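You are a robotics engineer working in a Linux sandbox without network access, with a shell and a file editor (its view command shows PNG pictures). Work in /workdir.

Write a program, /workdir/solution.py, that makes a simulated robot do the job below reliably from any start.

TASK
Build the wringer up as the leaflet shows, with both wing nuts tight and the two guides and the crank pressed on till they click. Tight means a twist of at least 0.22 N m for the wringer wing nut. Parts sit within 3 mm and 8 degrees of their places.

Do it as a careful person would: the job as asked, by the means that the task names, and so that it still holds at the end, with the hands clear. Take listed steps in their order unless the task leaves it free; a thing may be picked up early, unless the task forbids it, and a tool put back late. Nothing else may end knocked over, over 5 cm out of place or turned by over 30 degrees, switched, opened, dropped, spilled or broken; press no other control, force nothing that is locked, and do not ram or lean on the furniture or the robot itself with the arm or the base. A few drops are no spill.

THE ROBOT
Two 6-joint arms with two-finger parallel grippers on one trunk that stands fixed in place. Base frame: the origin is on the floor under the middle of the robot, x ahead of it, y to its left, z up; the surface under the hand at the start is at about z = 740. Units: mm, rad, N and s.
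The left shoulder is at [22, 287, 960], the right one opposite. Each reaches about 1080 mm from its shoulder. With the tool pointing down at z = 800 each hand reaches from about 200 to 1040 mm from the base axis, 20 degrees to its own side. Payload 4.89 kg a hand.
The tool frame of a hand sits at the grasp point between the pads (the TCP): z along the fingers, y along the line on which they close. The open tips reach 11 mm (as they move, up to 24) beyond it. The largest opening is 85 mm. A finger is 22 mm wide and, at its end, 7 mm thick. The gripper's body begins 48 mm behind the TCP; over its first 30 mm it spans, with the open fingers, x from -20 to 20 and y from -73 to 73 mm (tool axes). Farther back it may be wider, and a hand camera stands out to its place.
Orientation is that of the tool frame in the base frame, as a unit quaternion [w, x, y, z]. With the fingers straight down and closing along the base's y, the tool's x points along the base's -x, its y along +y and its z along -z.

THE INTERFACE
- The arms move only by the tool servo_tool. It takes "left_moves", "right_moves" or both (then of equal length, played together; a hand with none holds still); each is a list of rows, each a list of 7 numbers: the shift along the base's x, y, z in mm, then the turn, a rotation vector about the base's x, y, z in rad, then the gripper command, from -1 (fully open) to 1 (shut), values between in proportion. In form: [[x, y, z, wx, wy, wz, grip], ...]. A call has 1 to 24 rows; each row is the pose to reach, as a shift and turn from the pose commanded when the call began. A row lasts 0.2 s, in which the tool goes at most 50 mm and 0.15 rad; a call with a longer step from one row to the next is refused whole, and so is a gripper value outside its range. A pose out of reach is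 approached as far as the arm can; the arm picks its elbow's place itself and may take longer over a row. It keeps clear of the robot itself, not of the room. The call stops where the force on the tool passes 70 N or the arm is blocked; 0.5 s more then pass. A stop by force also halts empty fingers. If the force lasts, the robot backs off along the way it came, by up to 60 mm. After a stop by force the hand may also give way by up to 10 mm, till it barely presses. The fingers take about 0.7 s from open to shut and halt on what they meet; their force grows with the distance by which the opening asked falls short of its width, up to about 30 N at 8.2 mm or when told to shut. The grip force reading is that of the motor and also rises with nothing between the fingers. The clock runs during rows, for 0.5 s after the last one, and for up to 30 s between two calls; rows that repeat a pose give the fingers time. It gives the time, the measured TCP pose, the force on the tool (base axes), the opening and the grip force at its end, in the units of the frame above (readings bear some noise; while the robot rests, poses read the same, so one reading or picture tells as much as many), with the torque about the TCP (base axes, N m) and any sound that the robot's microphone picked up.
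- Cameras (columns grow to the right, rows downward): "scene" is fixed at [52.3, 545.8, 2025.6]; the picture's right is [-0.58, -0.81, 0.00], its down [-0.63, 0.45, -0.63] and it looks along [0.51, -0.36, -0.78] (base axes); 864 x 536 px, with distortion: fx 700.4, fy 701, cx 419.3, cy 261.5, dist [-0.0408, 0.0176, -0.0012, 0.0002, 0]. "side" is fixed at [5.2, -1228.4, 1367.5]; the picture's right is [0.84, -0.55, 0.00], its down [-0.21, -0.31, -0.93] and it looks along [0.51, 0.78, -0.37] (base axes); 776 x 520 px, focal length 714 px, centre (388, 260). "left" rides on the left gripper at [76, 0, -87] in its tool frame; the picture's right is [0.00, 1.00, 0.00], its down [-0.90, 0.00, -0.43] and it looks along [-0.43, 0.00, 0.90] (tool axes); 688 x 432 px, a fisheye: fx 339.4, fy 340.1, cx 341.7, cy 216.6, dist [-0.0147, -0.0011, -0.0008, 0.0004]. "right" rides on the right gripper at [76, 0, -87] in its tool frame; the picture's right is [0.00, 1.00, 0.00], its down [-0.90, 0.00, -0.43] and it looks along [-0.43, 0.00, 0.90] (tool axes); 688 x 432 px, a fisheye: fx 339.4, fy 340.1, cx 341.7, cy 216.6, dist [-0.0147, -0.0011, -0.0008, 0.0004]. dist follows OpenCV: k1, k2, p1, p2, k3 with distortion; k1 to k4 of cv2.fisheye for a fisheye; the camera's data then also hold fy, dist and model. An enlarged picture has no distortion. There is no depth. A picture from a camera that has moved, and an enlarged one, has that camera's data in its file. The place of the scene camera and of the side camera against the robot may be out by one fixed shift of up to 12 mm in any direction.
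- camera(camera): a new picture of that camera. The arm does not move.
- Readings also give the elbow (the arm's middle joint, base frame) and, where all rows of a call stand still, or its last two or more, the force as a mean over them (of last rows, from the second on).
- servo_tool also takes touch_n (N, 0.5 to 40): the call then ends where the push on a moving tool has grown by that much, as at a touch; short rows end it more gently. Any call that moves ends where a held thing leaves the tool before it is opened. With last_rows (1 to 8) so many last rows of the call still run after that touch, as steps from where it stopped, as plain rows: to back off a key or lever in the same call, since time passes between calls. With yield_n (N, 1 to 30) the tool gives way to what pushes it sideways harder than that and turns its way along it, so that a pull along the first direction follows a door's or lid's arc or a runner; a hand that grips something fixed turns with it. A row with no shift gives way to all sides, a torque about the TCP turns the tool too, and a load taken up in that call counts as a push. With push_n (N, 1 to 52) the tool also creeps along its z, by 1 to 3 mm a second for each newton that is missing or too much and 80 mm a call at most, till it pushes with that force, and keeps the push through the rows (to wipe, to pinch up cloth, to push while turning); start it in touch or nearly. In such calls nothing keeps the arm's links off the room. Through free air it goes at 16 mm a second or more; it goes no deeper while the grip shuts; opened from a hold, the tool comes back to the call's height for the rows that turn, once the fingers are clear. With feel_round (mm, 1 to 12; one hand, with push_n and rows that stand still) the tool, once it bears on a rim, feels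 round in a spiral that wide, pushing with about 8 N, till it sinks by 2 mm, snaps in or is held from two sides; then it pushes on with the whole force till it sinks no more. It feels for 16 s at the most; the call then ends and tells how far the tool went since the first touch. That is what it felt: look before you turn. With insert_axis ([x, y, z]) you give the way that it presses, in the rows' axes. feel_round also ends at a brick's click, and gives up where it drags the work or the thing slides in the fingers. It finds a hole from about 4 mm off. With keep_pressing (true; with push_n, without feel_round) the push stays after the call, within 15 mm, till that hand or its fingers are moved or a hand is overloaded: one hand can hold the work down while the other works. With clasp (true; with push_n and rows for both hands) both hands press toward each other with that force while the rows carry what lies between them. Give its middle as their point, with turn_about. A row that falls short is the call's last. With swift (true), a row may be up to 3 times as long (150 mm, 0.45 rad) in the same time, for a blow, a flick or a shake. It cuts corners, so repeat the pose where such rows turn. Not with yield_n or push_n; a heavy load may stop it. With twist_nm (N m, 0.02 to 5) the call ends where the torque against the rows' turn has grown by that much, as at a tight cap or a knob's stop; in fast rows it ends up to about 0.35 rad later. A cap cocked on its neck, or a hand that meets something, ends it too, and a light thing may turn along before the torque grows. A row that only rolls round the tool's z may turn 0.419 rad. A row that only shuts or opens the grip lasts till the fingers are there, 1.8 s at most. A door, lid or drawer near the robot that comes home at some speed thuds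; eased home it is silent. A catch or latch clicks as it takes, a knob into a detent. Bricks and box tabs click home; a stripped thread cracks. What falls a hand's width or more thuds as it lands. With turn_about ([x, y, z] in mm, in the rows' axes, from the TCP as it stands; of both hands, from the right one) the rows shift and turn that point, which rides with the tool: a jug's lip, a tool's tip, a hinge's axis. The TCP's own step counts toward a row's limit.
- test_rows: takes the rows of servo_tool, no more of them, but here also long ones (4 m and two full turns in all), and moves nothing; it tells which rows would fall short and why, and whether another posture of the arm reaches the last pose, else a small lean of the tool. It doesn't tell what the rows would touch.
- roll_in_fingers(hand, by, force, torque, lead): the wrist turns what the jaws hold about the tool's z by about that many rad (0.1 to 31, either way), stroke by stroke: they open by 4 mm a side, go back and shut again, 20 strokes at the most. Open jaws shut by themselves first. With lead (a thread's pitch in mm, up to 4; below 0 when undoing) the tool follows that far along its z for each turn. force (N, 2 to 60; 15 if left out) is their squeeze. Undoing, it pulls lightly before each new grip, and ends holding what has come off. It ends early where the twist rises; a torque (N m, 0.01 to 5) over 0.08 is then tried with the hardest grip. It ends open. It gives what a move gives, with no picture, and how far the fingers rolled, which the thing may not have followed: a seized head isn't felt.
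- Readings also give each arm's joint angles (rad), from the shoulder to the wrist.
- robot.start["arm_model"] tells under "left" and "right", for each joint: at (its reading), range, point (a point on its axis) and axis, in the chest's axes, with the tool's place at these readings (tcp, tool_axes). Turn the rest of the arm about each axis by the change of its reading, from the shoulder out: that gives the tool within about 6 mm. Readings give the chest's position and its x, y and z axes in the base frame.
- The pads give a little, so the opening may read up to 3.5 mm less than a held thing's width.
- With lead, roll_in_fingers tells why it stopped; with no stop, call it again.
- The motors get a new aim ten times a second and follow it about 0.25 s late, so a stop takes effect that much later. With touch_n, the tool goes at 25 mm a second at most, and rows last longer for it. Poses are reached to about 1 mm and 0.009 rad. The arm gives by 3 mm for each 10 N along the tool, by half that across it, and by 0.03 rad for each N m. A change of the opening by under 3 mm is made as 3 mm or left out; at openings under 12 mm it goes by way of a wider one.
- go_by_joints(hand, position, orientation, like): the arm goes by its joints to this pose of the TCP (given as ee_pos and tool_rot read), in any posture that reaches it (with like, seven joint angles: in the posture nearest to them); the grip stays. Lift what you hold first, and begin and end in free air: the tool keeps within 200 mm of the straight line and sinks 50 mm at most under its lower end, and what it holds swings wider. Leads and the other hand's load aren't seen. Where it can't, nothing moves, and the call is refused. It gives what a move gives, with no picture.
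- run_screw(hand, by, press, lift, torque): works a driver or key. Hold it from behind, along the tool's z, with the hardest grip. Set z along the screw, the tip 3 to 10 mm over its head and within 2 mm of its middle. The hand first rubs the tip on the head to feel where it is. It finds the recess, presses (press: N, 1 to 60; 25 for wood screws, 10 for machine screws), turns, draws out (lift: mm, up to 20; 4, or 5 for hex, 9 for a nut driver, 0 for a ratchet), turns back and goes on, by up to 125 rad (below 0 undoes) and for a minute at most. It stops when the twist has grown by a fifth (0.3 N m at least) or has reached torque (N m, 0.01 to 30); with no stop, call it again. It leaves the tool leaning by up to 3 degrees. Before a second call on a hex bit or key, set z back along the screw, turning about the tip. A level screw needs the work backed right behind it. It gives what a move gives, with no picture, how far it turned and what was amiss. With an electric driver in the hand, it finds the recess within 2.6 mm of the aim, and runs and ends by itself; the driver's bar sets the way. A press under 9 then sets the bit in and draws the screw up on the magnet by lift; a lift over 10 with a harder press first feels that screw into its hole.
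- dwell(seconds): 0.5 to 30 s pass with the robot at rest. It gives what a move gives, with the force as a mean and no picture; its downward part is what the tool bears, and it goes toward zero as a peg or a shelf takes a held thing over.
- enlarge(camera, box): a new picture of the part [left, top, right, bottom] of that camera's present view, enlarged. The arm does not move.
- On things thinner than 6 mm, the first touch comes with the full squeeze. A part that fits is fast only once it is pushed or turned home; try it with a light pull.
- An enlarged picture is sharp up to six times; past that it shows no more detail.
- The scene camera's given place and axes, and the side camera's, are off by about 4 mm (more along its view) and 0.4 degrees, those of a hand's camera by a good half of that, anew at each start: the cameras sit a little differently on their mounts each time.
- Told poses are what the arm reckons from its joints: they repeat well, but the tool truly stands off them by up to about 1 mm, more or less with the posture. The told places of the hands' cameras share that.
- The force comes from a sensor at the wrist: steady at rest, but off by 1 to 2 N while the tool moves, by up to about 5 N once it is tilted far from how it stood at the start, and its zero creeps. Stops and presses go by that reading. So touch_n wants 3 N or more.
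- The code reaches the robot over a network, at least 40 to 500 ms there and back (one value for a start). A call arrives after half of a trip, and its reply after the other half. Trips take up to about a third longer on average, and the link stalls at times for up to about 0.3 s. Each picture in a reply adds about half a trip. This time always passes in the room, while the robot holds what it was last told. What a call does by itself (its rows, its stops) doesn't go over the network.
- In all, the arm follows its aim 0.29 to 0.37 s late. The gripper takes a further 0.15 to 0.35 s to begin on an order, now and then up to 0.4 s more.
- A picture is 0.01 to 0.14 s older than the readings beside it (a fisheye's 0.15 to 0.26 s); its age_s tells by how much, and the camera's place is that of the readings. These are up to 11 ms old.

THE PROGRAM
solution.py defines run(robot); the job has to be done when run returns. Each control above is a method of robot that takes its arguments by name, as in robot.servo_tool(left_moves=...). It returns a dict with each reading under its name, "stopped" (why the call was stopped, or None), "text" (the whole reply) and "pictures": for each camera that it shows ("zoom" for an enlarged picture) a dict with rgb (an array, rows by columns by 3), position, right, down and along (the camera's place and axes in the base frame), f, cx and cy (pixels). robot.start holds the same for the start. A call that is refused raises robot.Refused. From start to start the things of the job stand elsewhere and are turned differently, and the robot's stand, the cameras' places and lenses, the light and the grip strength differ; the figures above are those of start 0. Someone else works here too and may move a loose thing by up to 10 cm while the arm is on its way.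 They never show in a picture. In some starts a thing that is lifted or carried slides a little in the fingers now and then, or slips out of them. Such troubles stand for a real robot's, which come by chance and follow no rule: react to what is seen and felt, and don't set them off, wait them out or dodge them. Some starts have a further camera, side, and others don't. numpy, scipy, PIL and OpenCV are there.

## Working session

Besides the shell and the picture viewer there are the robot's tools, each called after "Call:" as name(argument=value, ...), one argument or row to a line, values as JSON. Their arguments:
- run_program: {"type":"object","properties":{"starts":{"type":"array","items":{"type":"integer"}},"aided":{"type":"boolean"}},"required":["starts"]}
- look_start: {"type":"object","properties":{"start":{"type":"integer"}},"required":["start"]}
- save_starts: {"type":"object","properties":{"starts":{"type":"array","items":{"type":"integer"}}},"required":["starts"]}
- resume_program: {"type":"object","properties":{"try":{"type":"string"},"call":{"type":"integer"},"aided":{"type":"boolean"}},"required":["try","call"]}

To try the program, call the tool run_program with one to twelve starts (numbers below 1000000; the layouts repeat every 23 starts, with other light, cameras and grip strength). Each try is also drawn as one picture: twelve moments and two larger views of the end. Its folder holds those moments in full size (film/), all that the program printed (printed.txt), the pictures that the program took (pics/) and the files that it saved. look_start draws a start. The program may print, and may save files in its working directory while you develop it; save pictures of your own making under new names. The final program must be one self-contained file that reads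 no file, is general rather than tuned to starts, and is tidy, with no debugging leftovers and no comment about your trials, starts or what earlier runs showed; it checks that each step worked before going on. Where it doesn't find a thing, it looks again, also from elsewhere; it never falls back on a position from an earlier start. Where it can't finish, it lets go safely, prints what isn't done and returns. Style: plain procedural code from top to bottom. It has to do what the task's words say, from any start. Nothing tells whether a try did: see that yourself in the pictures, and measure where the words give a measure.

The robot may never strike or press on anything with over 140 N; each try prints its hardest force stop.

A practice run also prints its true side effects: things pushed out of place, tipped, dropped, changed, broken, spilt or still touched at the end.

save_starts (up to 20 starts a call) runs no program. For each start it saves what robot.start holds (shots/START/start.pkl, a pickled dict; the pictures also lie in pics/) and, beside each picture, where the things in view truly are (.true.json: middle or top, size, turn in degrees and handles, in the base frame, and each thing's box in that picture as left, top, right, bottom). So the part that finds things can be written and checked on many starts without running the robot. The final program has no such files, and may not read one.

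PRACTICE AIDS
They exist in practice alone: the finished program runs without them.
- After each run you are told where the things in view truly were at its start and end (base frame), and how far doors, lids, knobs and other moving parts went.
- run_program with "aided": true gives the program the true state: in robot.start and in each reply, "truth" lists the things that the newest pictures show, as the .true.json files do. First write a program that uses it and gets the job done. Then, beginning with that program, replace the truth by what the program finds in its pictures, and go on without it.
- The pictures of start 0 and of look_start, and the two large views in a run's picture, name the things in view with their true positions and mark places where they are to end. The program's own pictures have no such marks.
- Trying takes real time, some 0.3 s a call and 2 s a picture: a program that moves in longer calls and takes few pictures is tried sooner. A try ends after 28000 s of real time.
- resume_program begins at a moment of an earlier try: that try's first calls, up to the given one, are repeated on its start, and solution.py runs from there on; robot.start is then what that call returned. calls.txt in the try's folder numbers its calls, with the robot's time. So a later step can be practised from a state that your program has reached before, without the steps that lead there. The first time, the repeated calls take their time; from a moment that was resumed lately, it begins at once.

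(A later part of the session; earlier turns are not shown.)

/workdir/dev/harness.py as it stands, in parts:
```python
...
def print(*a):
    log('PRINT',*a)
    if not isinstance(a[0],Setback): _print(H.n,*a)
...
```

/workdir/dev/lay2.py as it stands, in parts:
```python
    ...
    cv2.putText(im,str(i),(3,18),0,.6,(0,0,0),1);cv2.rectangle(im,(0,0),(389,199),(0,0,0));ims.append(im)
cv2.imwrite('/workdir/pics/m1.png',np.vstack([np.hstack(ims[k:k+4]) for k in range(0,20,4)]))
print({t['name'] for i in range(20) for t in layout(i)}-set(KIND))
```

Call:
run_program(
  starts=[20,21,22,162,164,165,166,167,168,170,171,172],
)

```text
start 20: the program ran to its end; ended at 2716 s after 1048 calls; force stops 0; side effects: wringer guide0 on the floor; picture: runs/039_start20/film.png
truly, at the start (base frame, mm): drip trough middle [623.0, -69.0, 752.0], turned -82.0 degrees; forked axle block middle [810.0, -322.0, 768.0], turned -110.0 degrees; forked axle block middle [677.0, -319.0, 768.0], turned 11.0 degrees; cream driven roller middle [658.0, 216.0, 766.0], turned 180.0 degrees; red top roller middle [732.0, 230.0, 766.0], turned 0.0 degrees; pale pressure block middle [745.0, -60.0, 760.0], turned -19.0 degrees; pale pressure block middle [718.0, -469.0, 760.0], turned -49.0 degrees; steel coil spring middle [714.0, -563.0, 756.0], turned -107.0 degrees; steel coil spring middle [1082.0, -171.0, 756.0], turned 142.0 degrees; green top yoke middle [828.0, 197.0, 746.0], turned -89.0 degrees; beech feed board middle [953.0, 214.0, 746.0], turned 60.0 degrees; wringer wing nut middle [742.0, -275.0, 748.0], turned -169.0 degrees; wringer wing nut middle [847.0, -399.0, 748.0], turned -132.0 degrees; black cloth guide middle [723.0, -178.0, 751.0],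 turned -117.0 degrees; black cloth guide middle [933.0, -420.0, 751.0], turned -116.0 degrees; wringer crank middle [1040.0, -346.0, 753.0], turned 3.0 degrees
truly, at the end (base frame, mm): drip trough middle [851.0, -100.0, 764.0], turned -90.0 degrees; forked axle block middle [850.0, 20.0, 849.0], turned -90.0 degrees; forked axle block middle [850.0, -219.0, 849.0], turned 89.0 degrees; cream driven roller middle [851.0, -114.0, 835.0], turned 180.0 degrees; red top roller middle [851.0, -100.0, 875.0], turned 0.0 degrees; pale pressure block middle [850.0, -219.0, 901.0], turned -90.0 degrees; pale pressure block middle [850.0, 19.0, 901.0], turned -90.0 degrees; steel coil spring middle [848.0, 19.0, 926.0], turned -89.0 degrees; steel coil spring middle [849.0, -219.0, 926.0], turned -126.0 degrees; green top yoke middle [850.0, -100.0, 950.0], turned -90.0 degrees; beech feed board middle [794.0, -100.0, 844.0], turned -90.0 degrees; wringer wing nut middle [873.0, -219.0, 965.0], turned 56.0 degrees; wringer wing nut middle [827.0, 19.0, 965.0], turned -164.0 degrees; black cloth guide middle [477.0, -1242.0, 11.0], turned 118.0 degrees; black cloth guide middle [794.0, -15.0, 867.0], turned -46.0 degrees; wringer crank middle [1040.0, -346.0, 753.0], turned 3.0 degrees
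the axle block slipped out of the fingers
the spring is not where it was
the spring is not where it was
the yoke slipped out of the fingers
the wing nut slipped out of the fingers
the wing nut lies otherwise than planned for
the feed board slipped out of the fingers
no guide can be got at
no guide can be got at
no guide can be got at
not done: guide, crank

start 21: the program ran to its end; ended at 1672 s after 677 calls; force stops 0; side effects: none; picture: runs/039_start21/film.png
truly, at the start (base frame, mm): drip trough middle [682.0, -91.0, 752.0], turned 62.0 degrees; forked axle block middle [729.0, -522.0, 768.0], turned 31.0 degrees; forked axle block middle [691.0, -346.0, 768.0], turned -169.0 degrees; cream driven roller middle [658.0, 216.0, 766.0], turned 180.0 degrees; red top roller middle [732.0, 230.0, 766.0], turned 0.0 degrees; pale pressure block middle [626.0, -543.0, 760.0], turned 3.0 degrees; pale pressure block middle [811.0, -598.0, 760.0], turned -9.0 degrees; steel coil spring middle [656.0, -464.0, 756.0], turned -98.0 degrees; steel coil spring middle [933.0, -303.0, 756.0], turned 164.0 degrees; green top yoke middle [888.0, 178.0, 746.0], turned -91.0 degrees; beech feed board middle [981.0, 257.0, 746.0], turned 100.0 degrees; wringer wing nut middle [634.0, -405.0, 748.0], turned 142.0 degrees; wringer wing nut middle [813.0, -317.0, 748.0], turned 125.0 degrees; black cloth guide middle [765.0, -248.0, 751.0], turned 113.0 degrees; black cloth guide middle [791.0, -394.0, 751.0], turned -24.0 degrees; wringer crank middle [918.0, -403.0, 753.0], turned 5.0 degrees
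truly, at the end (base frame, mm): drip trough middle [850.0, -100.0, 764.0], turned 90.0 degrees; forked axle block middle [850.0, 20.0, 849.0], turned 90.0 degrees; forked axle block middle [850.0, -218.0, 849.0], turned -90.0 degrees; cream driven roller middle [851.0, -112.0, 835.0], turned 180.0 degrees; red top roller middle [851.0, -99.0, 875.0], turned 0.0 degrees; pale pressure block middle [850.0, 19.0, 901.0], turned 90.0 degrees; pale pressure block middle [850.0, -219.0, 901.0], turned 90.0 degrees; steel coil spring middle [849.0, -219.0, 926.0], turned -83.0 degrees; steel coil spring middle [849.0, 20.0, 926.0], turned 156.0 degrees; green top yoke middle [849.0, -100.0, 950.0], turned -90.0 degrees; beech feed board middle [794.0, -100.0, 844.0], turned 90.0 degrees; wringer wing nut middle [873.0, -219.0, 965.0], turned -124.0 degrees; wringer wing nut middle [827.0, 19.0, 965.0], turned 13.0 degrees; black cloth guide middle [794.0, -185.0, 867.0], turned 59.0 degrees; black cloth guide middle [794.0, -15.0, 867.0], turned -20.0 degrees; wringer crank middle [850.0, -284.0, 802.0], turned 11.0 degrees
the fingers met something on the way to the trough
the trough lies otherwise than planned for
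the trough lies otherwise than planned for
the guide slipped out of the fingers

start 22: the program ran to its end; ended at 1791 s after 709 calls; force stops 0; side effects: none; picture: runs/039_start22/film.png
truly, at the start (base frame, mm): drip trough middle [697.0, -1.0, 752.0], turned -85.0 degrees; forked axle block middle [767.0, -254.0, 768.0], turned 86.0 degrees; forked axle block middle [618.0, -365.0, 768.0], turned -152.0 degrees; cream driven roller middle [658.0, 266.0, 766.0], turned 180.0 degrees; red top roller middle [732.0, 280.0, 766.0], turned 0.0 degrees; pale pressure block middle [743.0, -557.0, 760.0], turned -120.0 degrees; pale pressure block middle [678.0, -243.0, 760.0], turned -17.0 degrees; steel coil spring middle [765.0, -183.0, 756.0], turned -46.0 degrees; steel coil spring middle [688.0, -434.0, 756.0], turned -69.0 degrees; green top yoke middle [848.0, 367.0, 746.0], turned -80.0 degrees; beech feed board middle [1040.0, -118.0, 746.0], turned 99.0 degrees; wringer wing nut middle [748.0, -322.0, 748.0], turned -20.0 degrees; wringer wing nut middle [700.0, -386.0, 748.0], turned 147.0 degrees; black cloth guide middle [689.0, -334.0, 751.0], turned -95.0 degrees; black cloth guide middle [809.0, -384.0, 751.0], turned 44.0 degrees; wringer crank middle [899.0, -350.0, 753.0], turned -13.0 degrees
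truly, at the end (base frame, mm): drip trough middle [849.0, -50.0, 764.0], turned -90.0 degrees; forked axle block middle [850.0, 70.0, 849.0], turned 90.0 degrees; forked axle block middle [850.0, -169.0, 849.0], turned -90.0 degrees; cream driven roller middle [850.0, -62.0, 835.0], turned -180.0 degrees; red top roller middle [851.0, -49.0, 875.0], turned 0.0 degrees; pale pressure block middle [850.0, 69.0, 901.0], turned -90.0 degrees; pale pressure block middle [850.0, -169.0, 901.0], turned -90.0 degrees; steel coil spring middle [849.0, 69.0, 926.0], turned -53.0 degrees; steel coil spring middle [849.0, -168.0, 926.0], turned 67.0 degrees; green top yoke middle [850.0, -49.0, 950.0], turned -90.0 degrees; beech feed board middle [794.0, -50.0, 844.0], turned 90.0 degrees; wringer wing nut middle [873.0, -169.0, 965.0], turned -125.0 degrees; wringer wing nut middle [827.0, 69.0, 965.0], turned -105.0 degrees; black cloth guide middle [794.0, -135.0, 867.0], turned 17.0 degrees; black cloth guide middle [794.0, 35.0, 867.0], turned -29.0 degrees; wringer crank middle [850.0, -234.0, 802.0], turned 179.0 degrees
the red roller lies otherwise than planned for
the spring slipped out of the fingers
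the spring slipped out of the fingers
the feed board slipped out of the fingers
the guide slipped out of the fingers

start 162: the program ran to its end; ended at 2341 s after 1097 calls; force stops 0; side effects: none; picture: runs/039_start162/film.png
truly, at the start (base frame, mm): drip trough middle [674.0, 11.0, 752.0], turned -7.0 degrees; forked axle block middle [753.0, -448.0, 768.0], turned 4.0 degrees; forked axle block middle [703.0, -170.0, 768.0], turned -85.0 degrees; cream driven roller middle [658.0, 216.0, 766.0], turned 180.0 degrees; red top roller middle [732.0, 230.0, 766.0], turned 0.0 degrees; pale pressure block middle [831.0, -606.0, 760.0], turned 78.0 degrees; pale pressure block middle [1023.0, -309.0, 760.0], turned 77.0 degrees; steel coil spring middle [1052.0, -249.0, 756.0], turned 75.0 degrees; steel coil spring middle [780.0, -522.0, 756.0], turned 11.0 degrees; green top yoke middle [909.0, 248.0, 746.0], turned 25.0 degrees; beech feed board middle [979.0, 39.0, 746.0], turned -80.0 degrees; wringer wing nut middle [946.0, -226.0, 748.0], turned 179.0 degrees; wringer wing nut middle [703.0, -235.0, 748.0], turned -5.0 degrees; black cloth guide middle [849.0, -277.0, 751.0], turned 78.0 degrees; black cloth guide middle [709.0, -549.0, 751.0], turned 5.0 degrees; wringer crank middle [855.0, -442.0, 753.0], turned -6.0 degrees
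truly, at the end (base frame, mm): drip trough middle [850.0, -100.0, 764.0], turned 90.0 degrees; forked axle block middle [850.0, -219.0, 849.0], turned 90.0 degrees; forked axle block middle [850.0, 20.0, 849.0], turned -90.0 degrees; cream driven roller middle [850.0, -112.0, 835.0], turned 180.0 degrees; red top roller middle [850.0, -99.0, 875.0], turned 0.0 degrees; pale pressure block middle [850.0, 20.0, 901.0], turned 90.0 degrees; pale pressure block middle [850.0, -218.0, 901.0], turned 90.0 degrees; steel coil spring middle [848.0, -219.0, 926.0], turned 68.0 degrees; steel coil spring middle [848.0, 19.0, 926.0], turned 22.0 degrees; green top yoke middle [849.0, -101.0, 950.0], turned -90.0 degrees; beech feed board middle [794.0, -100.0, 844.0], turned 90.0 degrees; wringer wing nut middle [873.0, -219.0, 965.0], turned 58.0 degrees; wringer wing nut middle [827.0, 19.0, 965.0], turned -179.0 degrees; black cloth guide middle [794.0, -185.0, 867.0], turned -172.0 degrees; black cloth guide middle [794.0, -15.0, 867.0], turned -139.0 degrees; wringer crank middle [848.0, -305.0, 783.0], turned -90.0 degrees
the spring is not where it was
the guide is not where it was
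the cream roller lies otherwise than planned for
the pressure block slipped out of the fingers
there is no room to get at the spring
the wing nut slipped out of the fingers
the guide slipped out of the fingers
the guide slipped out of the fingers
the crank slipped out of the fingers
the crank is not home yet
the crank is not home yet
the crank is not home yet
the crank is not home yet
the crank is not home yet
the crank is not home yet
the crank is not home yet
the crank is not home yet
the crank is not home yet
the crank is not home yet
the crank is not home yet
the crank is not home yet
the crank is not home yet
the crank is not home yet
the crank is not home yet
the crank is not home yet
the crank is not home yet
the crank is not home yet
the crank is not home yet
the crank is not home yet
the crank is not home yet
the crank is not home yet
the crank is not home yet
the crank is not home yet
the crank is not home yet
the crank is not home yet
the crank is not home yet
not done: crank

start 164: the program ran to its end; ended at 1604 s after 625 calls; force stops 0; side effects: none; picture: runs/039_start164/film.png
truly, at the start (base frame, mm): drip trough middle [690.0, -140.0, 752.0], turned -69.0 degrees; forked axle block middle [825.0, -326.0, 768.0], turned 150.0 degrees; forked axle block middle [906.0, -673.0, 768.0], turned 38.0 degrees; cream driven roller middle [658.0, 166.0, 766.0], turned 180.0 degrees; red top roller middle [732.0, 180.0, 766.0], turned 0.0 degrees; pale pressure block middle [983.0, -239.0, 760.0], turned -117.0 degrees; pale pressure block middle [681.0, -664.0, 760.0], turned 101.0 degrees; steel coil spring middle [638.0, -390.0, 756.0], turned -144.0 degrees; steel coil spring middle [794.0, -470.0, 756.0], turned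 -71.0 degrees; green top yoke middle [812.0, 185.0, 746.0], turned -87.0 degrees; beech feed board middle [933.0, 216.0, 746.0], turned -105.0 degrees; wringer wing nut middle [957.0, -129.0, 748.0], turned -111.0 degrees; wringer wing nut middle [689.0, -499.0, 748.0], turned 105.0 degrees; black cloth guide middle [843.0, -583.0, 751.0], turned 95.0 degrees; black cloth guide middle [632.0, -599.0, 751.0], turned 41.0 degrees; wringer crank middle [984.0, -455.0, 753.0], turned 1.0 degrees
truly, at the end (base frame, mm): drip trough middle [850.0, -150.0, 764.0], turned 90.0 degrees; forked axle block middle [850.0, -268.0, 849.0], turned 90.0 degrees; forked axle block middle [850.0, -30.0, 849.0], turned 90.0 degrees; cream driven roller middle [850.0, -162.0, 835.0], turned 180.0 degrees; red top roller middle [851.0, -148.0, 875.0], turned 180.0 degrees; pale pressure block middle [850.0, -268.0, 901.0], turned -90.0 degrees; pale pressure block middle [850.0, -31.0, 901.0], turned 90.0 degrees; steel coil spring middle [848.0, -30.0, 926.0], turned -133.0 degrees; steel coil spring middle [848.0, -268.0, 926.0], turned -69.0 degrees; green top yoke middle [850.0, -150.0, 950.0], turned -90.0 degrees; beech feed board middle [794.0, -150.0, 844.0], turned 90.0 degrees; wringer wing nut middle [873.0, -269.0, 965.0], turned 55.0 degrees; wringer wing nut middle [827.0, -31.0, 965.0], turned 106.0 degrees; black cloth guide middle [794.0, -235.0, 867.0], turned -73.0 degrees; black cloth guide middle [794.0, -65.0, 867.0], turned -45.0 degrees; wringer crank middle [850.0, -334.0, 802.0], turned 166.0 degrees
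the axle block is not where it was

start 165: the program ran to its end; ended at 1716 s after 642 calls; force stops 0; side effects: none; picture: runs/039_start165/film.png
truly, at the start (base frame, mm): drip trough middle [676.0, 49.0, 752.0], turned -92.0 degrees; forked axle block middle [739.0, -197.0, 768.0], turned -146.0 degrees; forked axle block middle [771.0, -355.0, 768.0], turned 157.0 degrees; cream driven roller middle [658.0, 366.0, 766.0], turned 180.0 degrees; red top roller middle [732.0, 380.0, 766.0], turned 0.0 degrees; pale pressure block middle [748.0, 14.0, 760.0], turned 174.0 degrees; pale pressure block middle [648.0, -85.0, 760.0], turned -88.0 degrees; steel coil spring middle [740.0, -261.0, 756.0], turned 49.0 degrees; steel coil spring middle [864.0, -349.0, 756.0], turned -95.0 degrees; green top yoke middle [834.0, 342.0, 746.0], turned -91.0 degrees; beech feed board middle [944.0, 320.0, 746.0], turned 75.0 degrees; wringer wing nut middle [822.0, -117.0, 748.0], turned 118.0 degrees; wringer wing nut middle [914.0, -154.0, 748.0], turned -63.0 degrees; black cloth guide middle [903.0, -422.0, 751.0], turned 120.0 degrees; black cloth guide middle [980.0, -341.0, 751.0], turned 148.0 degrees; wringer crank middle [1018.0, -130.0, 753.0], turned 12.0 degrees
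truly, at the end (base frame, mm): drip trough middle [850.0, 50.0, 764.0], turned 90.0 degrees; forked axle block middle [850.0, 170.0, 849.0], turned -90.0 degrees; forked axle block middle [850.0, -68.0, 849.0], turned 90.0 degrees; cream driven roller middle [850.0, 38.0, 835.0], turned -180.0 degrees; red top roller middle [850.0, 52.0, 875.0], turned 180.0 degrees; pale pressure block middle [850.0, -69.0, 901.0], turned 90.0 degrees; pale pressure block middle [850.0, 169.0, 901.0], turned -90.0 degrees; steel coil spring middle [848.0, 170.0, 926.0], turned 93.0 degrees; steel coil spring middle [848.0, -68.0, 926.0], turned -83.0 degrees; green top yoke middle [849.0, 49.0, 950.0], turned 90.0 degrees; beech feed board middle [794.0, 51.0, 844.0], turned -90.0 degrees; wringer wing nut middle [873.0, -69.0, 965.0], turned -58.0 degrees; wringer wing nut middle [827.0, 169.0, 965.0], turned -153.0 degrees; black cloth guide middle [794.0, -35.0, 867.0], turned -90.0 degrees; black cloth guide middle [794.0, 135.0, 867.0], turned -44.0 degrees; wringer crank middle [850.0, -135.0, 802.0], turned 180.0 degrees
the trough lies otherwise than planned for

start 166: the program ran to its end; ended at 1842 s after 825 calls; force stops 0; side effects: none; picture: runs/039_start166/film.png
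truly, at the start (base frame, mm): drip trough middle [676.0, -273.0, 752.0], turned 81.0 degrees; forked axle block middle [630.0, -53.0, 768.0], turned 59.0 degrees; forked axle block middle [792.0, -475.0, 768.0], turned 72.0 degrees; cream driven roller middle [658.0, 216.0, 766.0], turned 180.0 degrees; red top roller middle [732.0, 230.0, 766.0], turned 0.0 degrees; pale pressure block middle [1068.0, -356.0, 760.0], turned 33.0 degrees; pale pressure block middle [812.0, -592.0, 760.0], turned -160.0 degrees; steel coil spring middle [664.0, -591.0, 756.0], turned -145.0 degrees; steel coil spring middle [622.0, -477.0, 756.0], turned -171.0 degrees; green top yoke middle [826.0, 240.0, 746.0], turned -90.0 degrees; beech feed board middle [934.0, 317.0, 746.0], turned -111.0 degrees; wringer wing nut middle [782.0, -330.0, 748.0], turned 175.0 degrees; wringer wing nut middle [867.0, -510.0, 748.0], turned -47.0 degrees; black cloth guide middle [810.0, -266.0, 751.0], turned -144.0 degrees; black cloth guide middle [977.0, -190.0, 751.0], turned -20.0 degrees; wringer crank middle [892.0, -381.0, 753.0], turned -23.0 degrees
truly, at the end (base frame, mm): drip trough middle [850.0, -100.0, 764.0], turned 90.0 degrees; forked axle block middle [850.0, -218.0, 849.0], turned 90.0 degrees; forked axle block middle [850.0, 20.0, 849.0], turned 90.0 degrees; cream driven roller middle [851.0, -112.0, 835.0], turned 180.0 degrees; red top roller middle [851.0, -99.0, 875.0], turned 0.0 degrees; pale pressure block middle [850.0, -219.0, 901.0], turned -90.0 degrees; pale pressure block middle [850.0, 19.0, 901.0], turned -90.0 degrees; steel coil spring middle [848.0, 19.0, 926.0], turned -114.0 degrees; steel coil spring middle [848.0, -219.0, 926.0], turned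 -150.0 degrees; green top yoke middle [849.0, -99.0, 950.0], turned -90.0 degrees; beech feed board middle [794.0, -100.0, 844.0], turned 90.0 degrees; wringer wing nut middle [827.0, 19.0, 965.0], turned 16.0 degrees; wringer wing nut middle [873.0, -219.0, 965.0], turned -123.0 degrees; black cloth guide middle [794.0, -15.0, 867.0], turned -156.0 degrees; black cloth guide middle [794.0, -185.0, 867.0], turned -112.0 degrees; wringer crank middle [850.0, -284.0, 802.0], turned 179.0 degrees
the trough slipped out of the fingers

start 167: the program ran to its end; ended at 1544 s after 632 calls; force stops 0; side effects: none; picture: runs/039_start167/film.png
truly, at the start (base frame, mm): drip trough middle [680.0, -243.0, 752.0], turned 77.0 degrees; forked axle block middle [777.0, -521.0, 768.0], turned -89.0 degrees; forked axle block middle [968.0, -372.0, 768.0], turned 151.0 degrees; cream driven roller middle [658.0, 166.0, 766.0], turned 180.0 degrees; red top roller middle [732.0, 180.0, 766.0], turned 0.0 degrees; pale pressure block middle [775.0, -677.0, 760.0], turned -87.0 degrees; pale pressure block middle [637.0, -436.0, 760.0], turned -150.0 degrees; steel coil spring middle [965.0, -441.0, 756.0], turned -156.0 degrees; steel coil spring middle [650.0, -377.0, 756.0], turned -159.0 degrees; green top yoke middle [836.0, 155.0, 746.0], turned -93.0 degrees; beech feed board middle [939.0, 178.0, 746.0], turned 104.0 degrees; wringer wing nut middle [700.0, -619.0, 748.0], turned -132.0 degrees; wringer wing nut middle [864.0, -563.0, 748.0], turned 25.0 degrees; black cloth guide middle [698.0, -421.0, 751.0], turned -29.0 degrees; black cloth guide middle [935.0, -497.0, 751.0], turned -149.0 degrees; wringer crank middle [858.0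, -402.0, 753.0], turned 16.0 degrees
truly, at the end (base frame, mm): drip trough middle [850.0, -150.0, 764.0], turned 90.0 degrees; forked axle block middle [850.0, -30.0, 849.0], turned -90.0 degrees; forked axle block middle [850.0, -268.0, 850.0], turned 90.0 degrees; cream driven roller middle [850.0, -162.0, 835.0], turned -180.0 degrees; red top roller middle [851.0, -148.0, 875.0], turned -180.0 degrees; pale pressure block middle [850.0, -30.0, 901.0], turned -90.0 degrees; pale pressure block middle [850.0, -269.0, 901.0], turned -90.0 degrees; steel coil spring middle [848.0, -269.0, 926.0], turned -148.0 degrees; steel coil spring middle [848.0, -31.0, 926.0], turned -142.0 degrees; green top yoke middle [850.0, -150.0, 950.0], turned -90.0 degrees; beech feed board middle [794.0, -149.0, 844.0], turned 90.0 degrees; wringer wing nut middle [827.0, -31.0, 965.0], turned -93.0 degrees; wringer wing nut middle [873.0, -269.0, 965.0], turned 178.0 degrees; black cloth guide middle [794.0, -235.0, 867.0], turned 164.0 degrees; black cloth guide middle [794.0, -65.0, 867.0], turned 95.0 degrees; wringer crank middle [850.0, -334.0, 802.0], turned -178.0 degrees
the pressure block slipped out of the fingers
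the guide slipped out of the fingers
the crank lies otherwise than planned for
the crank lies otherwise than planned for
the crank slipped out of the fingers

start 168: the program ran to its end; ended at 1695 s after 730 calls; force stops 0; side effects: none; picture: runs/039_start168/film.png
truly, at the start (base frame, mm): drip trough middle [632.0, 21.0, 752.0], turned -93.0 degrees; forked axle block middle [745.0, 56.0, 768.0], turned 110.0 degrees; forked axle block middle [687.0, -229.0, 768.0], turned -22.0 degrees; cream driven roller middle [658.0, 366.0, 766.0], turned 180.0 degrees; red top roller middle [732.0, 380.0, 766.0], turned 0.0 degrees; pale pressure block middle [1016.0, 29.0, 760.0], turned -18.0 degrees; pale pressure block middle [976.0, -167.0, 760.0], turned -4.0 degrees; steel coil spring middle [912.0, -282.0, 756.0], turned 3.0 degrees; steel coil spring middle [785.0, -290.0, 756.0], turned 98.0 degrees; green top yoke middle [820.0, 414.0, 746.0], turned -88.0 degrees; beech feed board middle [927.0, 287.0, 746.0], turned 98.0 degrees; wringer wing nut middle [630.0, -105.0, 748.0], turned -110.0 degrees; wringer wing nut middle [707.0, -129.0, 748.0], turned -60.0 degrees; black cloth guide middle [732.0, -329.0, 751.0], turned -144.0 degrees; black cloth guide middle [786.0, -348.0, 751.0], turned -136.0 degrees; wringer crank middle [839.0, -164.0, 753.0], turned 16.0 degrees
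truly, at the end (base frame, mm): drip trough middle [850.0, 50.0, 764.0], turned 90.0 degrees; forked axle block middle [851.0, 170.0, 849.0], turned 90.0 degrees; forked axle block middle [850.0, -68.0, 849.0], turned -90.0 degrees; cream driven roller middle [850.0, 38.0, 835.0], turned 180.0 degrees; red top roller middle [851.0, 51.0, 875.0], turned 180.0 degrees; pale pressure block middle [850.0, -69.0, 901.0], turned -90.0 degrees; pale pressure block middle [850.0, 169.0, 901.0], turned 90.0 degrees; steel coil spring middle [848.0, -69.0, 926.0], turned 4.0 degrees; steel coil spring middle [849.0, 169.0, 926.0], turned 127.0 degrees; green top yoke middle [850.0, 50.0, 950.0], turned 90.0 degrees; beech feed board middle [794.0, 50.0, 844.0], turned 90.0 degrees; wringer wing nut middle [873.0, -69.0, 965.0], turned -139.0 degrees; wringer wing nut middle [827.0, 169.0, 965.0], turned -127.0 degrees; black cloth guide middle [794.0, -35.0, 867.0], turned -91.0 degrees; black cloth guide middle [794.0, 135.0, 867.0], turned -44.0 degrees; wringer crank middle [850.0, -134.0, 802.0], turned 178.0 degrees
the trough lies otherwise than planned for

start 170: the program ran to its end; ended at 1585 s after 624 calls; force stops 0; side effects: none; picture: runs/039_start170/film.png
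truly, at the start (base frame, mm): drip trough middle [644.0, -91.0, 752.0], turned 78.0 degrees; forked axle block middle [708.0, -455.0, 768.0], turned 127.0 degrees; forked axle block middle [834.0, -489.0, 768.0], turned -136.0 degrees; cream driven roller middle [658.0, 266.0, 766.0], turned 180.0 degrees; red top roller middle [732.0, 280.0, 766.0], turned 0.0 degrees; pale pressure block middle [745.0, -18.0, 760.0], turned -5.0 degrees; pale pressure block middle [682.0, -354.0, 760.0], turned -141.0 degrees; steel coil spring middle [731.0, -139.0, 756.0], turned -73.0 degrees; steel coil spring middle [983.0, -416.0, 756.0], turned -133.0 degrees; green top yoke middle [873.0, 290.0, 746.0], turned -101.0 degrees; beech feed board middle [983.0, -13.0, 746.0], turned 117.0 degrees; wringer wing nut middle [621.0, -434.0, 748.0], turned -27.0 degrees; wringer wing nut middle [839.0, -307.0, 748.0], turned -97.0 degrees; black cloth guide middle [936.0, -558.0, 751.0], turned 130.0 degrees; black cloth guide middle [891.0, -259.0, 751.0], turned -62.0 degrees; wringer crank middle [1012.0, -300.0, 753.0], turned 27.0 degrees
truly, at the end (base frame, mm): drip trough middle [850.0, -50.0, 764.0], turned 90.0 degrees; forked axle block middle [850.0, -168.0, 849.0], turned 90.0 degrees; forked axle block middle [850.0, 70.0, 849.0], turned -90.0 degrees; cream driven roller middle [850.0, -62.0, 835.0], turned 180.0 degrees; red top roller middle [851.0, -48.0, 875.0], turned 0.0 degrees; pale pressure block middle [850.0, -169.0, 901.0], turned -90.0 degrees; pale pressure block middle [850.0, 70.0, 901.0], turned -90.0 degrees; steel coil spring middle [849.0, 70.0, 926.0], turned -42.0 degrees; steel coil spring middle [848.0, -169.0, 926.0], turned -125.0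 degrees; green top yoke middle [850.0, -49.0, 950.0], turned 90.0 degrees; beech feed board middle [794.0, -50.0, 844.0], turned 90.0 degrees; wringer wing nut middle [827.0, 69.0, 965.0], turned -137.0 degrees; wringer wing nut middle [873.0, -169.0, 965.0], turned -147.0 degrees; black cloth guide middle [794.0, 35.0, 867.0], turned -45.0 degrees; black cloth guide middle [794.0, -135.0, 867.0], turned -90.0 degrees; wringer crank middle [850.0, -234.0, 802.0], turned 175.0 degrees

start 171: the program ran to its end; ended at 2009 s after 771 calls; force stops 0; side effects: none; picture: runs/039_start171/film.png
truly, at the start (base frame, mm): drip trough middle [644.0, 51.0, 752.0], turned -79.0 degrees; forked axle block middle [744.0, 54.0, 768.0], turned -175.0 degrees; forked axle block middle [684.0, -92.0, 768.0], turned 10.0 degrees; cream driven roller middle [658.0, 366.0, 766.0], turned 180.0 degrees; red top roller middle [732.0, 380.0, 766.0], turned 0.0 degrees; pale pressure block middle [932.0, 71.0, 760.0], turned 165.0 degrees; pale pressure block middle [750.0, -113.0, 760.0], turned 174.0 degrees; steel coil spring middle [680.0, -312.0, 756.0], turned 12.0 degrees; steel coil spring middle [766.0, -280.0, 756.0], turned 13.0 degrees; green top yoke middle [818.0, 370.0, 746.0], turned -90.0 degrees; beech feed board middle [922.0, 494.0, 746.0], turned -92.0 degrees; wringer wing nut middle [755.0, -53.0, 748.0], turned 51.0 degrees; wringer wing nut middle [1007.0, -174.0, 748.0], turned -160.0 degrees; black cloth guide middle [653.0, -185.0, 751.0], turned 29.0 degrees; black cloth guide middle [728.0, -358.0, 751.0], turned -46.0 degrees; wringer crank middle [893.0, -259.0, 753.0], turned 16.0 degrees
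truly, at the end (base frame, mm): drip trough middle [850.0, 50.0, 764.0], turned 90.0 degrees; forked axle block middle [850.0, -69.0, 849.0], turned 90.0 degrees; forked axle block middle [850.0, 170.0, 849.0], turned 90.0 degrees; cream driven roller middle [850.0, 38.0, 835.0], turned -180.0 degrees; red top roller middle [851.0, 52.0, 875.0], turned -180.0 degrees; pale pressure block middle [850.0, -69.0, 901.0], turned -90.0 degrees; pale pressure block middle [850.0, 169.0, 901.0], turned -90.0 degrees; steel coil spring middle [849.0, -68.0, 926.0], turned 13.0 degrees; steel coil spring middle [848.0, 169.0, 926.0], turned 65.0 degrees; green top yoke middle [850.0, 50.0, 950.0], turned 90.0 degrees; beech feed board middle [794.0, 50.0, 844.0], turned 90.0 degrees; wringer wing nut middle [873.0, -69.0, 965.0], turned 33.0 degrees; wringer wing nut middle [827.0, 169.0, 965.0], turned 71.0 degrees; black cloth guide middle [794.0, -35.0, 867.0], turned -104.0 degrees; black cloth guide middle [794.0, 135.0, 867.0], turned 108.0 degrees; wringer crank middle [850.0, -134.0, 802.0], turned 180.0 degrees
the pressure block slipped out of the fingers
the guide slipped out of the fingers
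the guide slipped out of the fingers

start 172: the program ran to its end; ended at 1686 s after 693 calls; force stops 0; side effects: none; picture: runs/039_start172/film.png
truly, at the start (base frame, mm): drip trough middle [690.0, 71.0, 752.0], turned -88.0 degrees; forked axle block middle [740.0, -441.0, 768.0], turned -25.0 degrees; forked axle block middle [678.0, -68.0, 768.0], turned -165.0 degrees; cream driven roller middle [658.0, 366.0, 766.0], turned 180.0 degrees; red top roller middle [732.0, 380.0, 766.0], turned 0.0 degrees; pale pressure block middle [991.0, -35.0, 760.0], turned -130.0 degrees; pale pressure block middle [953.0, -285.0, 760.0], turned -111.0 degrees; steel coil spring middle [727.0, -331.0, 756.0], turned 178.0 degrees; steel coil spring middle [861.0, -303.0, 756.0], turned -81.0 degrees; green top yoke middle [916.0, 389.0, 746.0], turned -176.0 degrees; beech feed board middle [999.0, 176.0, 746.0], turned -85.0 degrees; wringer wing nut middle [870.0, -109.0, 748.0], turned 165.0 degrees; wringer wing nut middle [701.0, -149.0, 748.0], turned 147.0 degrees; black cloth guide middle [637.0, -157.0, 751.0], turned 172.0 degrees; black cloth guide middle [1059.0, -55.0, 751.0], turned -144.0 degrees; wringer crank middle [851.0, -209.0, 753.0], turned 10.0 degrees
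truly, at the end (base frame, mm): drip trough middle [851.0, 50.0, 764.0], turned 90.0 degrees; forked axle block middle [850.0, -69.0, 849.0], turned -90.0 degrees; forked axle block middle [850.0, 170.0, 849.0], turned -90.0 degrees; cream driven roller middle [850.0, 38.0, 835.0], turned -180.0 degrees; red top roller middle [850.0, 52.0, 875.0], turned 180.0 degrees; pale pressure block middle [850.0, -69.0, 901.0], turned -90.0 degrees; pale pressure block middle [850.0, 169.0, 901.0], turned -90.0 degrees; steel coil spring middle [848.0, 169.0, 926.0], turned -133.0 degrees; steel coil spring middle [848.0, -69.0, 926.0], turned -80.0 degrees; green top yoke middle [850.0, 51.0, 950.0], turned 90.0 degrees; beech feed board middle [793.0, 50.0, 844.0], turned 90.0 degrees; wringer wing nut middle [873.0, -69.0, 965.0], turned 3.0 degrees; wringer wing nut middle [827.0, 169.0, 965.0], turned 59.0 degrees; black cloth guide middle [794.0, 135.0, 867.0], turned -48.0 degrees; black cloth guide middle [794.0, -35.0, 867.0], turned -31.0 degrees; wringer crank middle [849.0, -134.0, 802.0], turned 179.0 degrees
```

```bash
cd /workdir; ls runs/039_start20 | head; ls runs/039_start20/pics | wc -l; ls runs/039_start20/pics | head -5; head -c 1500 runs/039_start20/calls.txt; ls runs/039_start20/film
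```

```text
calls.txt
film
film.png
pics
printed.txt
solution.py
734
000_left.json
000_left.png
000_right.json
000_right.png
000_scene.json
1 4.2 s servo_tool
2 6.7 s servo_tool
3 7.0 s enlarge
4 11.7 s servo_tool
5 12.0 s enlarge
6 16.0 s servo_tool
7 16.3 s enlarge
8 19.7 s servo_tool
9 25.1 s servo_tool
10 27.0 s servo_tool
11 27.2 s enlarge
12 31.9 s servo_tool
13 32.2 s enlarge
14 36.2 s servo_tool
15 36.5 s enlarge
16 43.7 s servo_tool
17 47.8 s servo_tool
18 48.0 s enlarge
19 52.7 s servo_tool
20 52.9 s enlarge
21 57.7 s servo_tool
22 58.0 s enlarge
23 63.0 s servo_tool
24 63.3 s enlarge
25 67.3 s servo_tool
26 67.6 s enlarge
27 73.5 s servo_tool
28 76.6 s servo_tool
29 82.0 s servo_tool
30 85.7 s servo_tool
31 85.9 s enlarge
32 90.1 s servo_tool
33 90.3 s enlarge
34 95.2 s servo_tool
35 95.4 s enlarge
36 100.0 s servo_tool
37 100.3 s enlarge
38 104.8 s servo_tool
39 105.1 s enlarge
40 110.8 s servo_tool
41 111.1 s enlarge
42 111.5 s enlarge
43 112.3 s enlarge
44 113.7 s enlarge
45 115.2 s enlarge
46 115.6 s enlarge
47 116.2 s enlarge
48 116.8 s enlarge
49 117.4 s enlarge
50 118.2 s enlarge
51 119.1 s enlarge
52 119.8 s enlarge
53 120.4 s enlarge
54 121.0 s enlarge
55 126.8 s servo_tool
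56 128.7 s servo_tool
57 134.0 s servo_tool
58 135.5 s servo_tool
59 135.7 s enlarge
60 141.8 s servo_tool
61 143.3 s servo_tool
62 146.8 s servo_tool
63 147.0 s enlarge
64 150.7 s servo_tool
65 156.0 s servo_tool
66 157.9 s servo_tool
67 158.2 s enlarge
68 158.6 s enlarge
69 159.4 s enlarge
70 160.2 s enlarge
71 160.9 s enlarge
72 166.4 s servo_tool
73 166.7 s enlarge
74 168.9 s servo_tool
75 170.5 s servo_tool
76 175.0 s 00_0s.png
01_58s.png
02_117s.png
03_244s.png
04_380s.png
05_590s.png
06_813s.png
07_1008s.png
08_1281s.png
09_1837s.png
10_2271s.png
11_2716s.png
```

View /workdir/runs/039_start20/film.png

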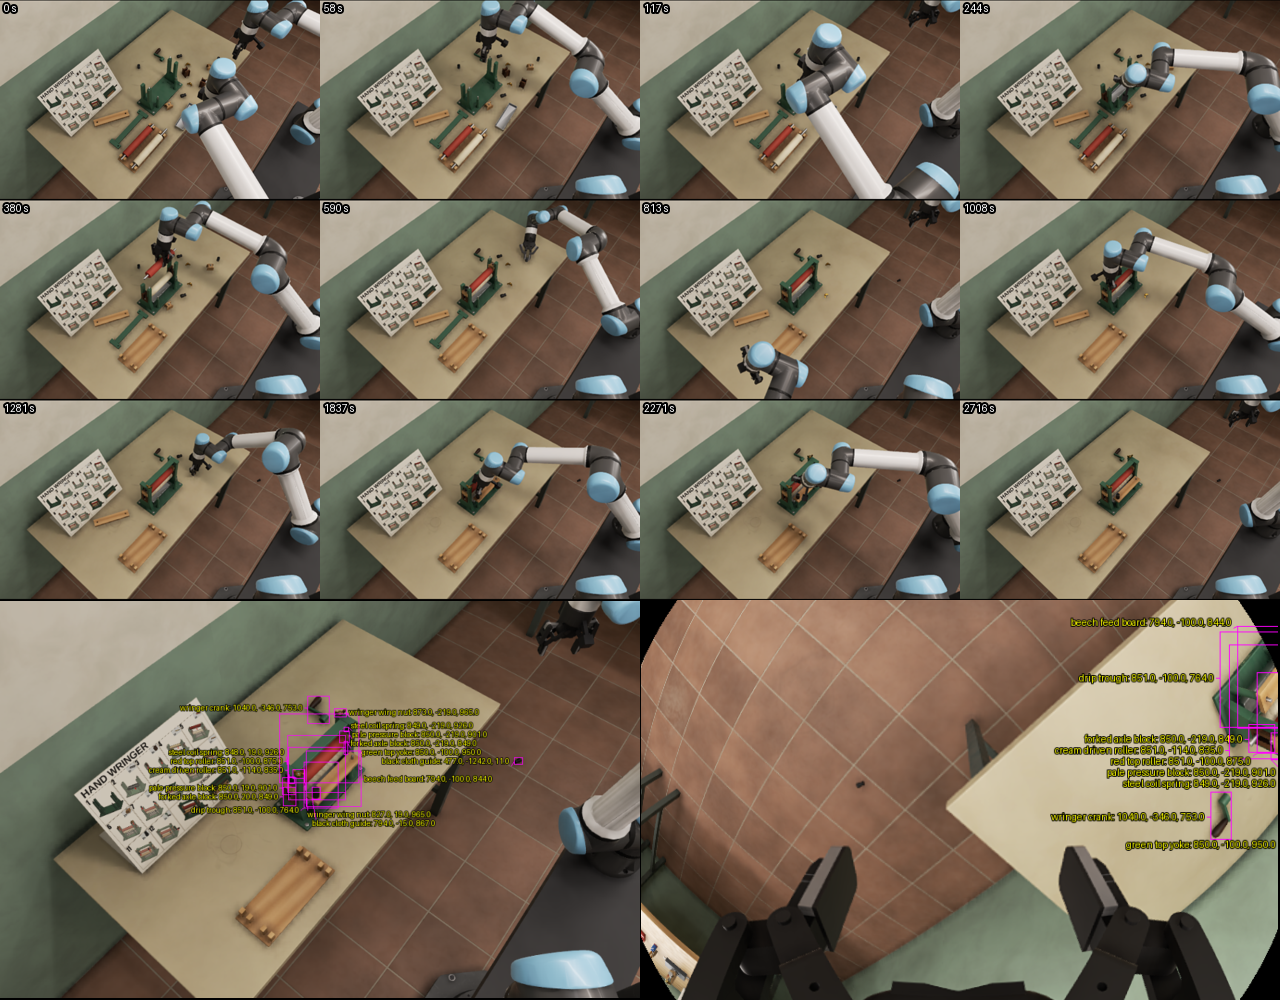

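```bash
cd /workdir/runs/039_start20; ls pics | sed -n 8,14p; awk '$2>585 && $2<830' calls.txt | awk '{printf "%s:%s:%s ", $1,$2,substr($4,1,1)}'; echo; cat pics/$(ls pics | grep json | sed -n 20p) | head -c 600
```

```text
000_side.png
004_zoom.json
004_zoom.png
006_zoom.json
006_zoom.png
009_zoom.json
009_zoom.png
296:585.8:s 297:586.0:e 298:586.5:e 299:589.8:s 300:591.3:s 301:593.4:s 302:593.6:e 303:598.7:s 304:598.9:e 305:599.3:e 306:603.9:s 307:604.2:e 308:605.4:s 309:606.9:s 310:607.2:e 311:608.7:s 312:614.1:s 313:614.3:e 314:614.8:e 315:616.3:s 316:618.4:s 317:620.0:s 318:621.6:s 319:621.8:e 320:627.6:s 321:629.0:s 322:630.2:s 323:632.1:s 324:637.5:s 325:639.2:s 326:639.5:e 327:640.0:e 328:645.3:s 329:645.5:e 330:646.9:s 331:648.6:s 332:648.9:e 333:650.4:s 334:653.5:s 335:658.9:s 336:661.0:s 337:662.3:s 338:662.7:e 339:663.0:e 340:664.7:s 341:666.4:s 342:671.7:s 343:673.1:s 344:673.4:e 345:673.8:e 346:679.1:s 347:679.3:e 348:680.7:s 349:682.2:s 350:682.4:e 351:684.0:s 352:689.4:s 353:691.0:s 354:691.3:e 355:691.7:e 356:693.0:s 357:695.3:s 358:696.8:s 359:698.3:s 360:698.5:e 361:704.6:s 362:707.5:s 363:708.7:s 364:710.4:s 365:715.7:s 366:718.8:s 367:719.0:e 368:719.4:e 369:724.8:s 370:725.0:e 371:726.6:s 372:728.8:s 373:729.1:e 374:730.6:s 375:733.2:s 376:737.4:s 377:739.4:s 378:740.7:s 379:740.9:e 380:741.4:e 381:746.4:s 382:746.7:e 383:750.4:s 384:755.7:s 385:757.4:s 386:759.4:s 387:760.7:s 388:760.9:e 389:766.4:s 390:768.3:s 391:771.6:s 392:771.9:e 393:775.3:s 394:778.9:s 395:779.1:e 396:784.7:s 397:786.8:s 398:787.1:e 399:791.2:s 400:791.4:e 401:796.3:s 402:796.6:e 403:801.3:s 404:801.5:e 405:801.9:e 406:807.1:s 407:807.3:e 408:812.9:s 409:816.6:s 410:822.0:s 411:824.7:s 412:825.0:e 413:825.4:e 
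{"position": [612.2, -27.7, 1137.4], "right": [-0.7698, -0.3407, -0.5398], "down": [-0.268, 0.94, -0.2113], "along": [0.5794, -0.0179, -0.8149], "f": 583.1, "cx": 359.1, "cy": 496.9, "age_s": 0.222}
```

```bash
cd /workdir; cat > dev/pp.py <<'E'
#!/usr/bin/env python3
# pp.py RUN_START from_call to_call [cols] [width] : montage of a plain run's pictures -> pics/m1.png
import sys,glob,cv2,numpy as np
r,s=sys.argv[1].split('_');d=f'/workdir/runs/{int(r):03d}_start{s}'
calls=[l.split() for l in open(d+'/calls.txt')];e=[c for c in calls if c[3] in('enlarge','camera')]
fs=sorted([f for f in glob.glob(d+'/pics/*.png') if '/000_' not in f],key=lambda f:int(f.split('/')[-1].split('_')[0]))
print(len(e),len(fs))
want=eval(sys.argv[2]);cols=int(sys.argv[3]) if len(sys.argv)>3 else 5;w=int(sys.argv[4]) if len(sys.argv)>4 else 300
ims=[]
for c,f in zip(e,fs):
    if int(c[0]) in want:
        im=cv2.resize(cv2.imread(f),(w,w),interpolation=cv2.INTER_AREA);cv2.putText(im,f'{c[0]} {c[1]}s',(4,16),0,.55,(0,255,255),2);ims.append(im)
ims+=[ims[0]*0]*(-len(ims)%cols)
cv2.imwrite('/workdir/pics/m1.png',np.vstack([np.hstack(ims[i:i+cols]) for i in range(0,len(ims),cols)]))
E
chmod +x dev/pp.py; dev/pp.py 39_20 '[338,344,354,367,368,370,373,379,380,382,388,392,395,398,400,402,404,405,407,412]' 5 300
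```

```text
363 363
```

View /workdir/pics/m1.png

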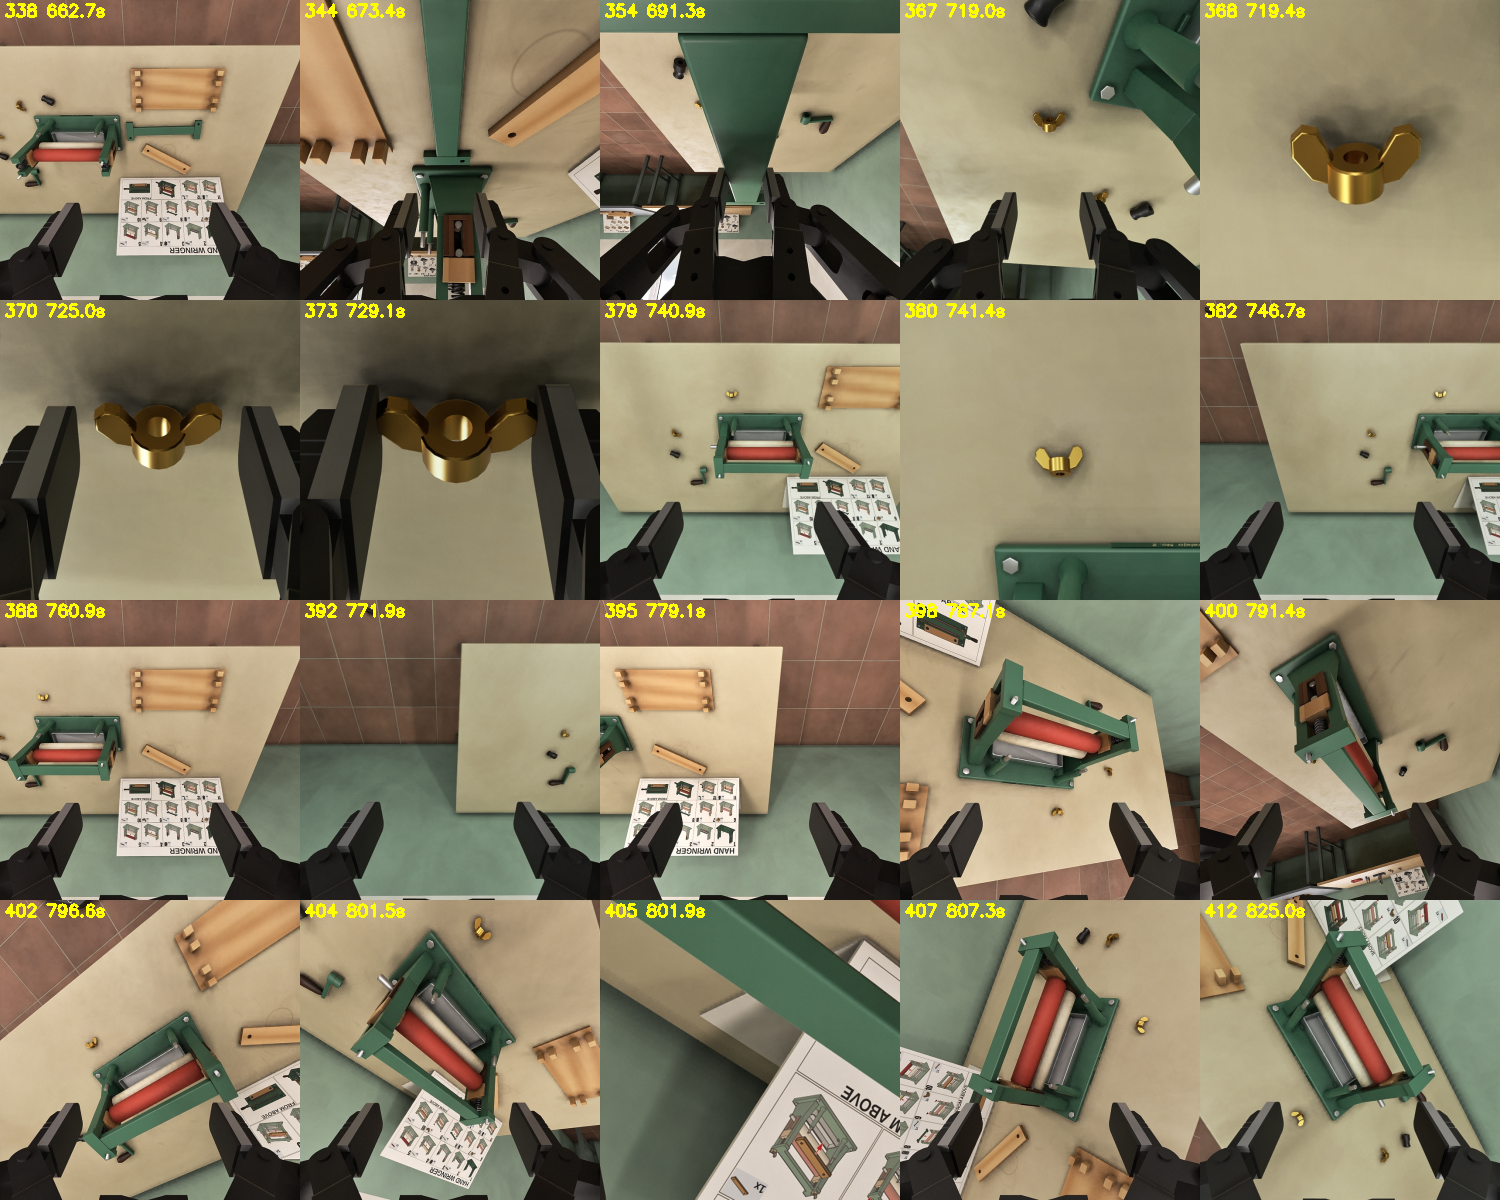

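```bash
cd /workdir/runs/039_start162; awk '$1>700 && $1<900' calls.txt | awk '{printf "%s:%d:%s ", $1,$2,substr($4,1,1)}'; echo; cd /workdir; dev/pp.py 39_162 'range(720,860)' 8 190
```

```text
701:1545:s 702:1547:s 703:1548:s 704:1548:e 705:1552:s 706:1552:e 707:1552:e 708:1557:s 709:1557:e 710:1558:s 711:1559:s 712:1559:e 713:1560:s 714:1565:s 715:1568:s 716:1573:s 717:1574:s 718:1576:s 719:1577:s 720:1577:e 721:1577:e 722:1583:s 723:1583:e 724:1583:e 725:1587:s 726:1592:s 727:1594:s 728:1595:s 729:1596:s 730:1596:e 731:1597:e 732:1603:s 733:1604:s 734:1607:s 735:1607:e 736:1611:s 737:1614:s 738:1614:e 739:1619:s 740:1621:s 741:1621:e 742:1625:s 743:1625:e 744:1630:s 745:1630:e 746:1630:e 747:1635:s 748:1635:e 749:1635:e 750:1640:s 751:1640:e 752:1640:e 753:1647:s 754:1650:s 755:1655:s 756:1658:s 757:1658:e 758:1658:e 759:1663:s 760:1663:e 761:1668:s 762:1668:e 763:1668:e 764:1673:s 765:1674:e 766:1674:e 767:1678:s 768:1678:e 769:1678:e 770:1679:e 771:1684:s 772:1689:s 773:1689:e 774:1693:s 775:1693:e 776:1698:s 777:1698:e 778:1699:s 779:1700:s 780:1702:s 781:1707:s 782:1712:s 783:1716:s 784:1720:s 785:1721:s 786:1723:s 787:1724:s 788:1725:s 789:1728:s 790:1728:e 791:1729:s 792:1731:s 793:1735:s 794:1737:s 795:1738:s 796:1739:s 797:1741:s 798:1744:s 799:1744:e 800:1749:s 801:1750:s 802:1752:s 803:1753:s 804:1753:e 805:1757:s 806:1758:e 807:1762:s 808:1762:e 809:1763:s 810:1764:s 811:1766:s 812:1770:s 813:1774:s 814:1775:s 815:1777:s 816:1778:s 817:1780:s 818:1782:s 819:1782:e 820:1783:s 821:1786:s 822:1789:s 823:1791:s 824:1792:s 825:1794:s 826:1795:s 827:1798:s 828:1798:e 829:1799:s 830:1804:s 831:1806:s 832:1810:s 833:1812:s 834:1813:s 835:1814:s 836:1816:s 837:1819:s 838:1819:e 839:1824:s 840:1825:s 841:1827:s 842:1828:s 843:1828:e 844:1832:s 845:1832:e 846:1837:s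 847:1837:e 848:1838:s 849:1839:s 850:1841:s 851:1846:s 852:1848:s 853:1852:s 854:1854:s 855:1855:s 856:1857:s 857:1858:s 858:1861:s 859:1861:e 860:1866:s 861:1867:s 862:1869:s 863:1870:s 864:1870:e 865:1875:s 866:1875:e 867:1879:s 868:1879:e 869:1880:s 870:1881:s 871:1883:s 872:1888:s 873:1891:s 874:1895:s 875:1896:s 876:1898:s 877:1899:s 878:1901:s 879:1903:s 880:1903:e 881:1904:s 882:1907:s 883:1910:s 884:1912:s 885:1913:s 886:1915:s 887:1916:s 888:1919:s 889:1919:e 890:1920:s 891:1925:s 892:1927:s 893:1931:s 894:1933:s 895:1934:s 896:1936:s 897:1937:s 898:1940:s 899:1940:e 
313 313
```

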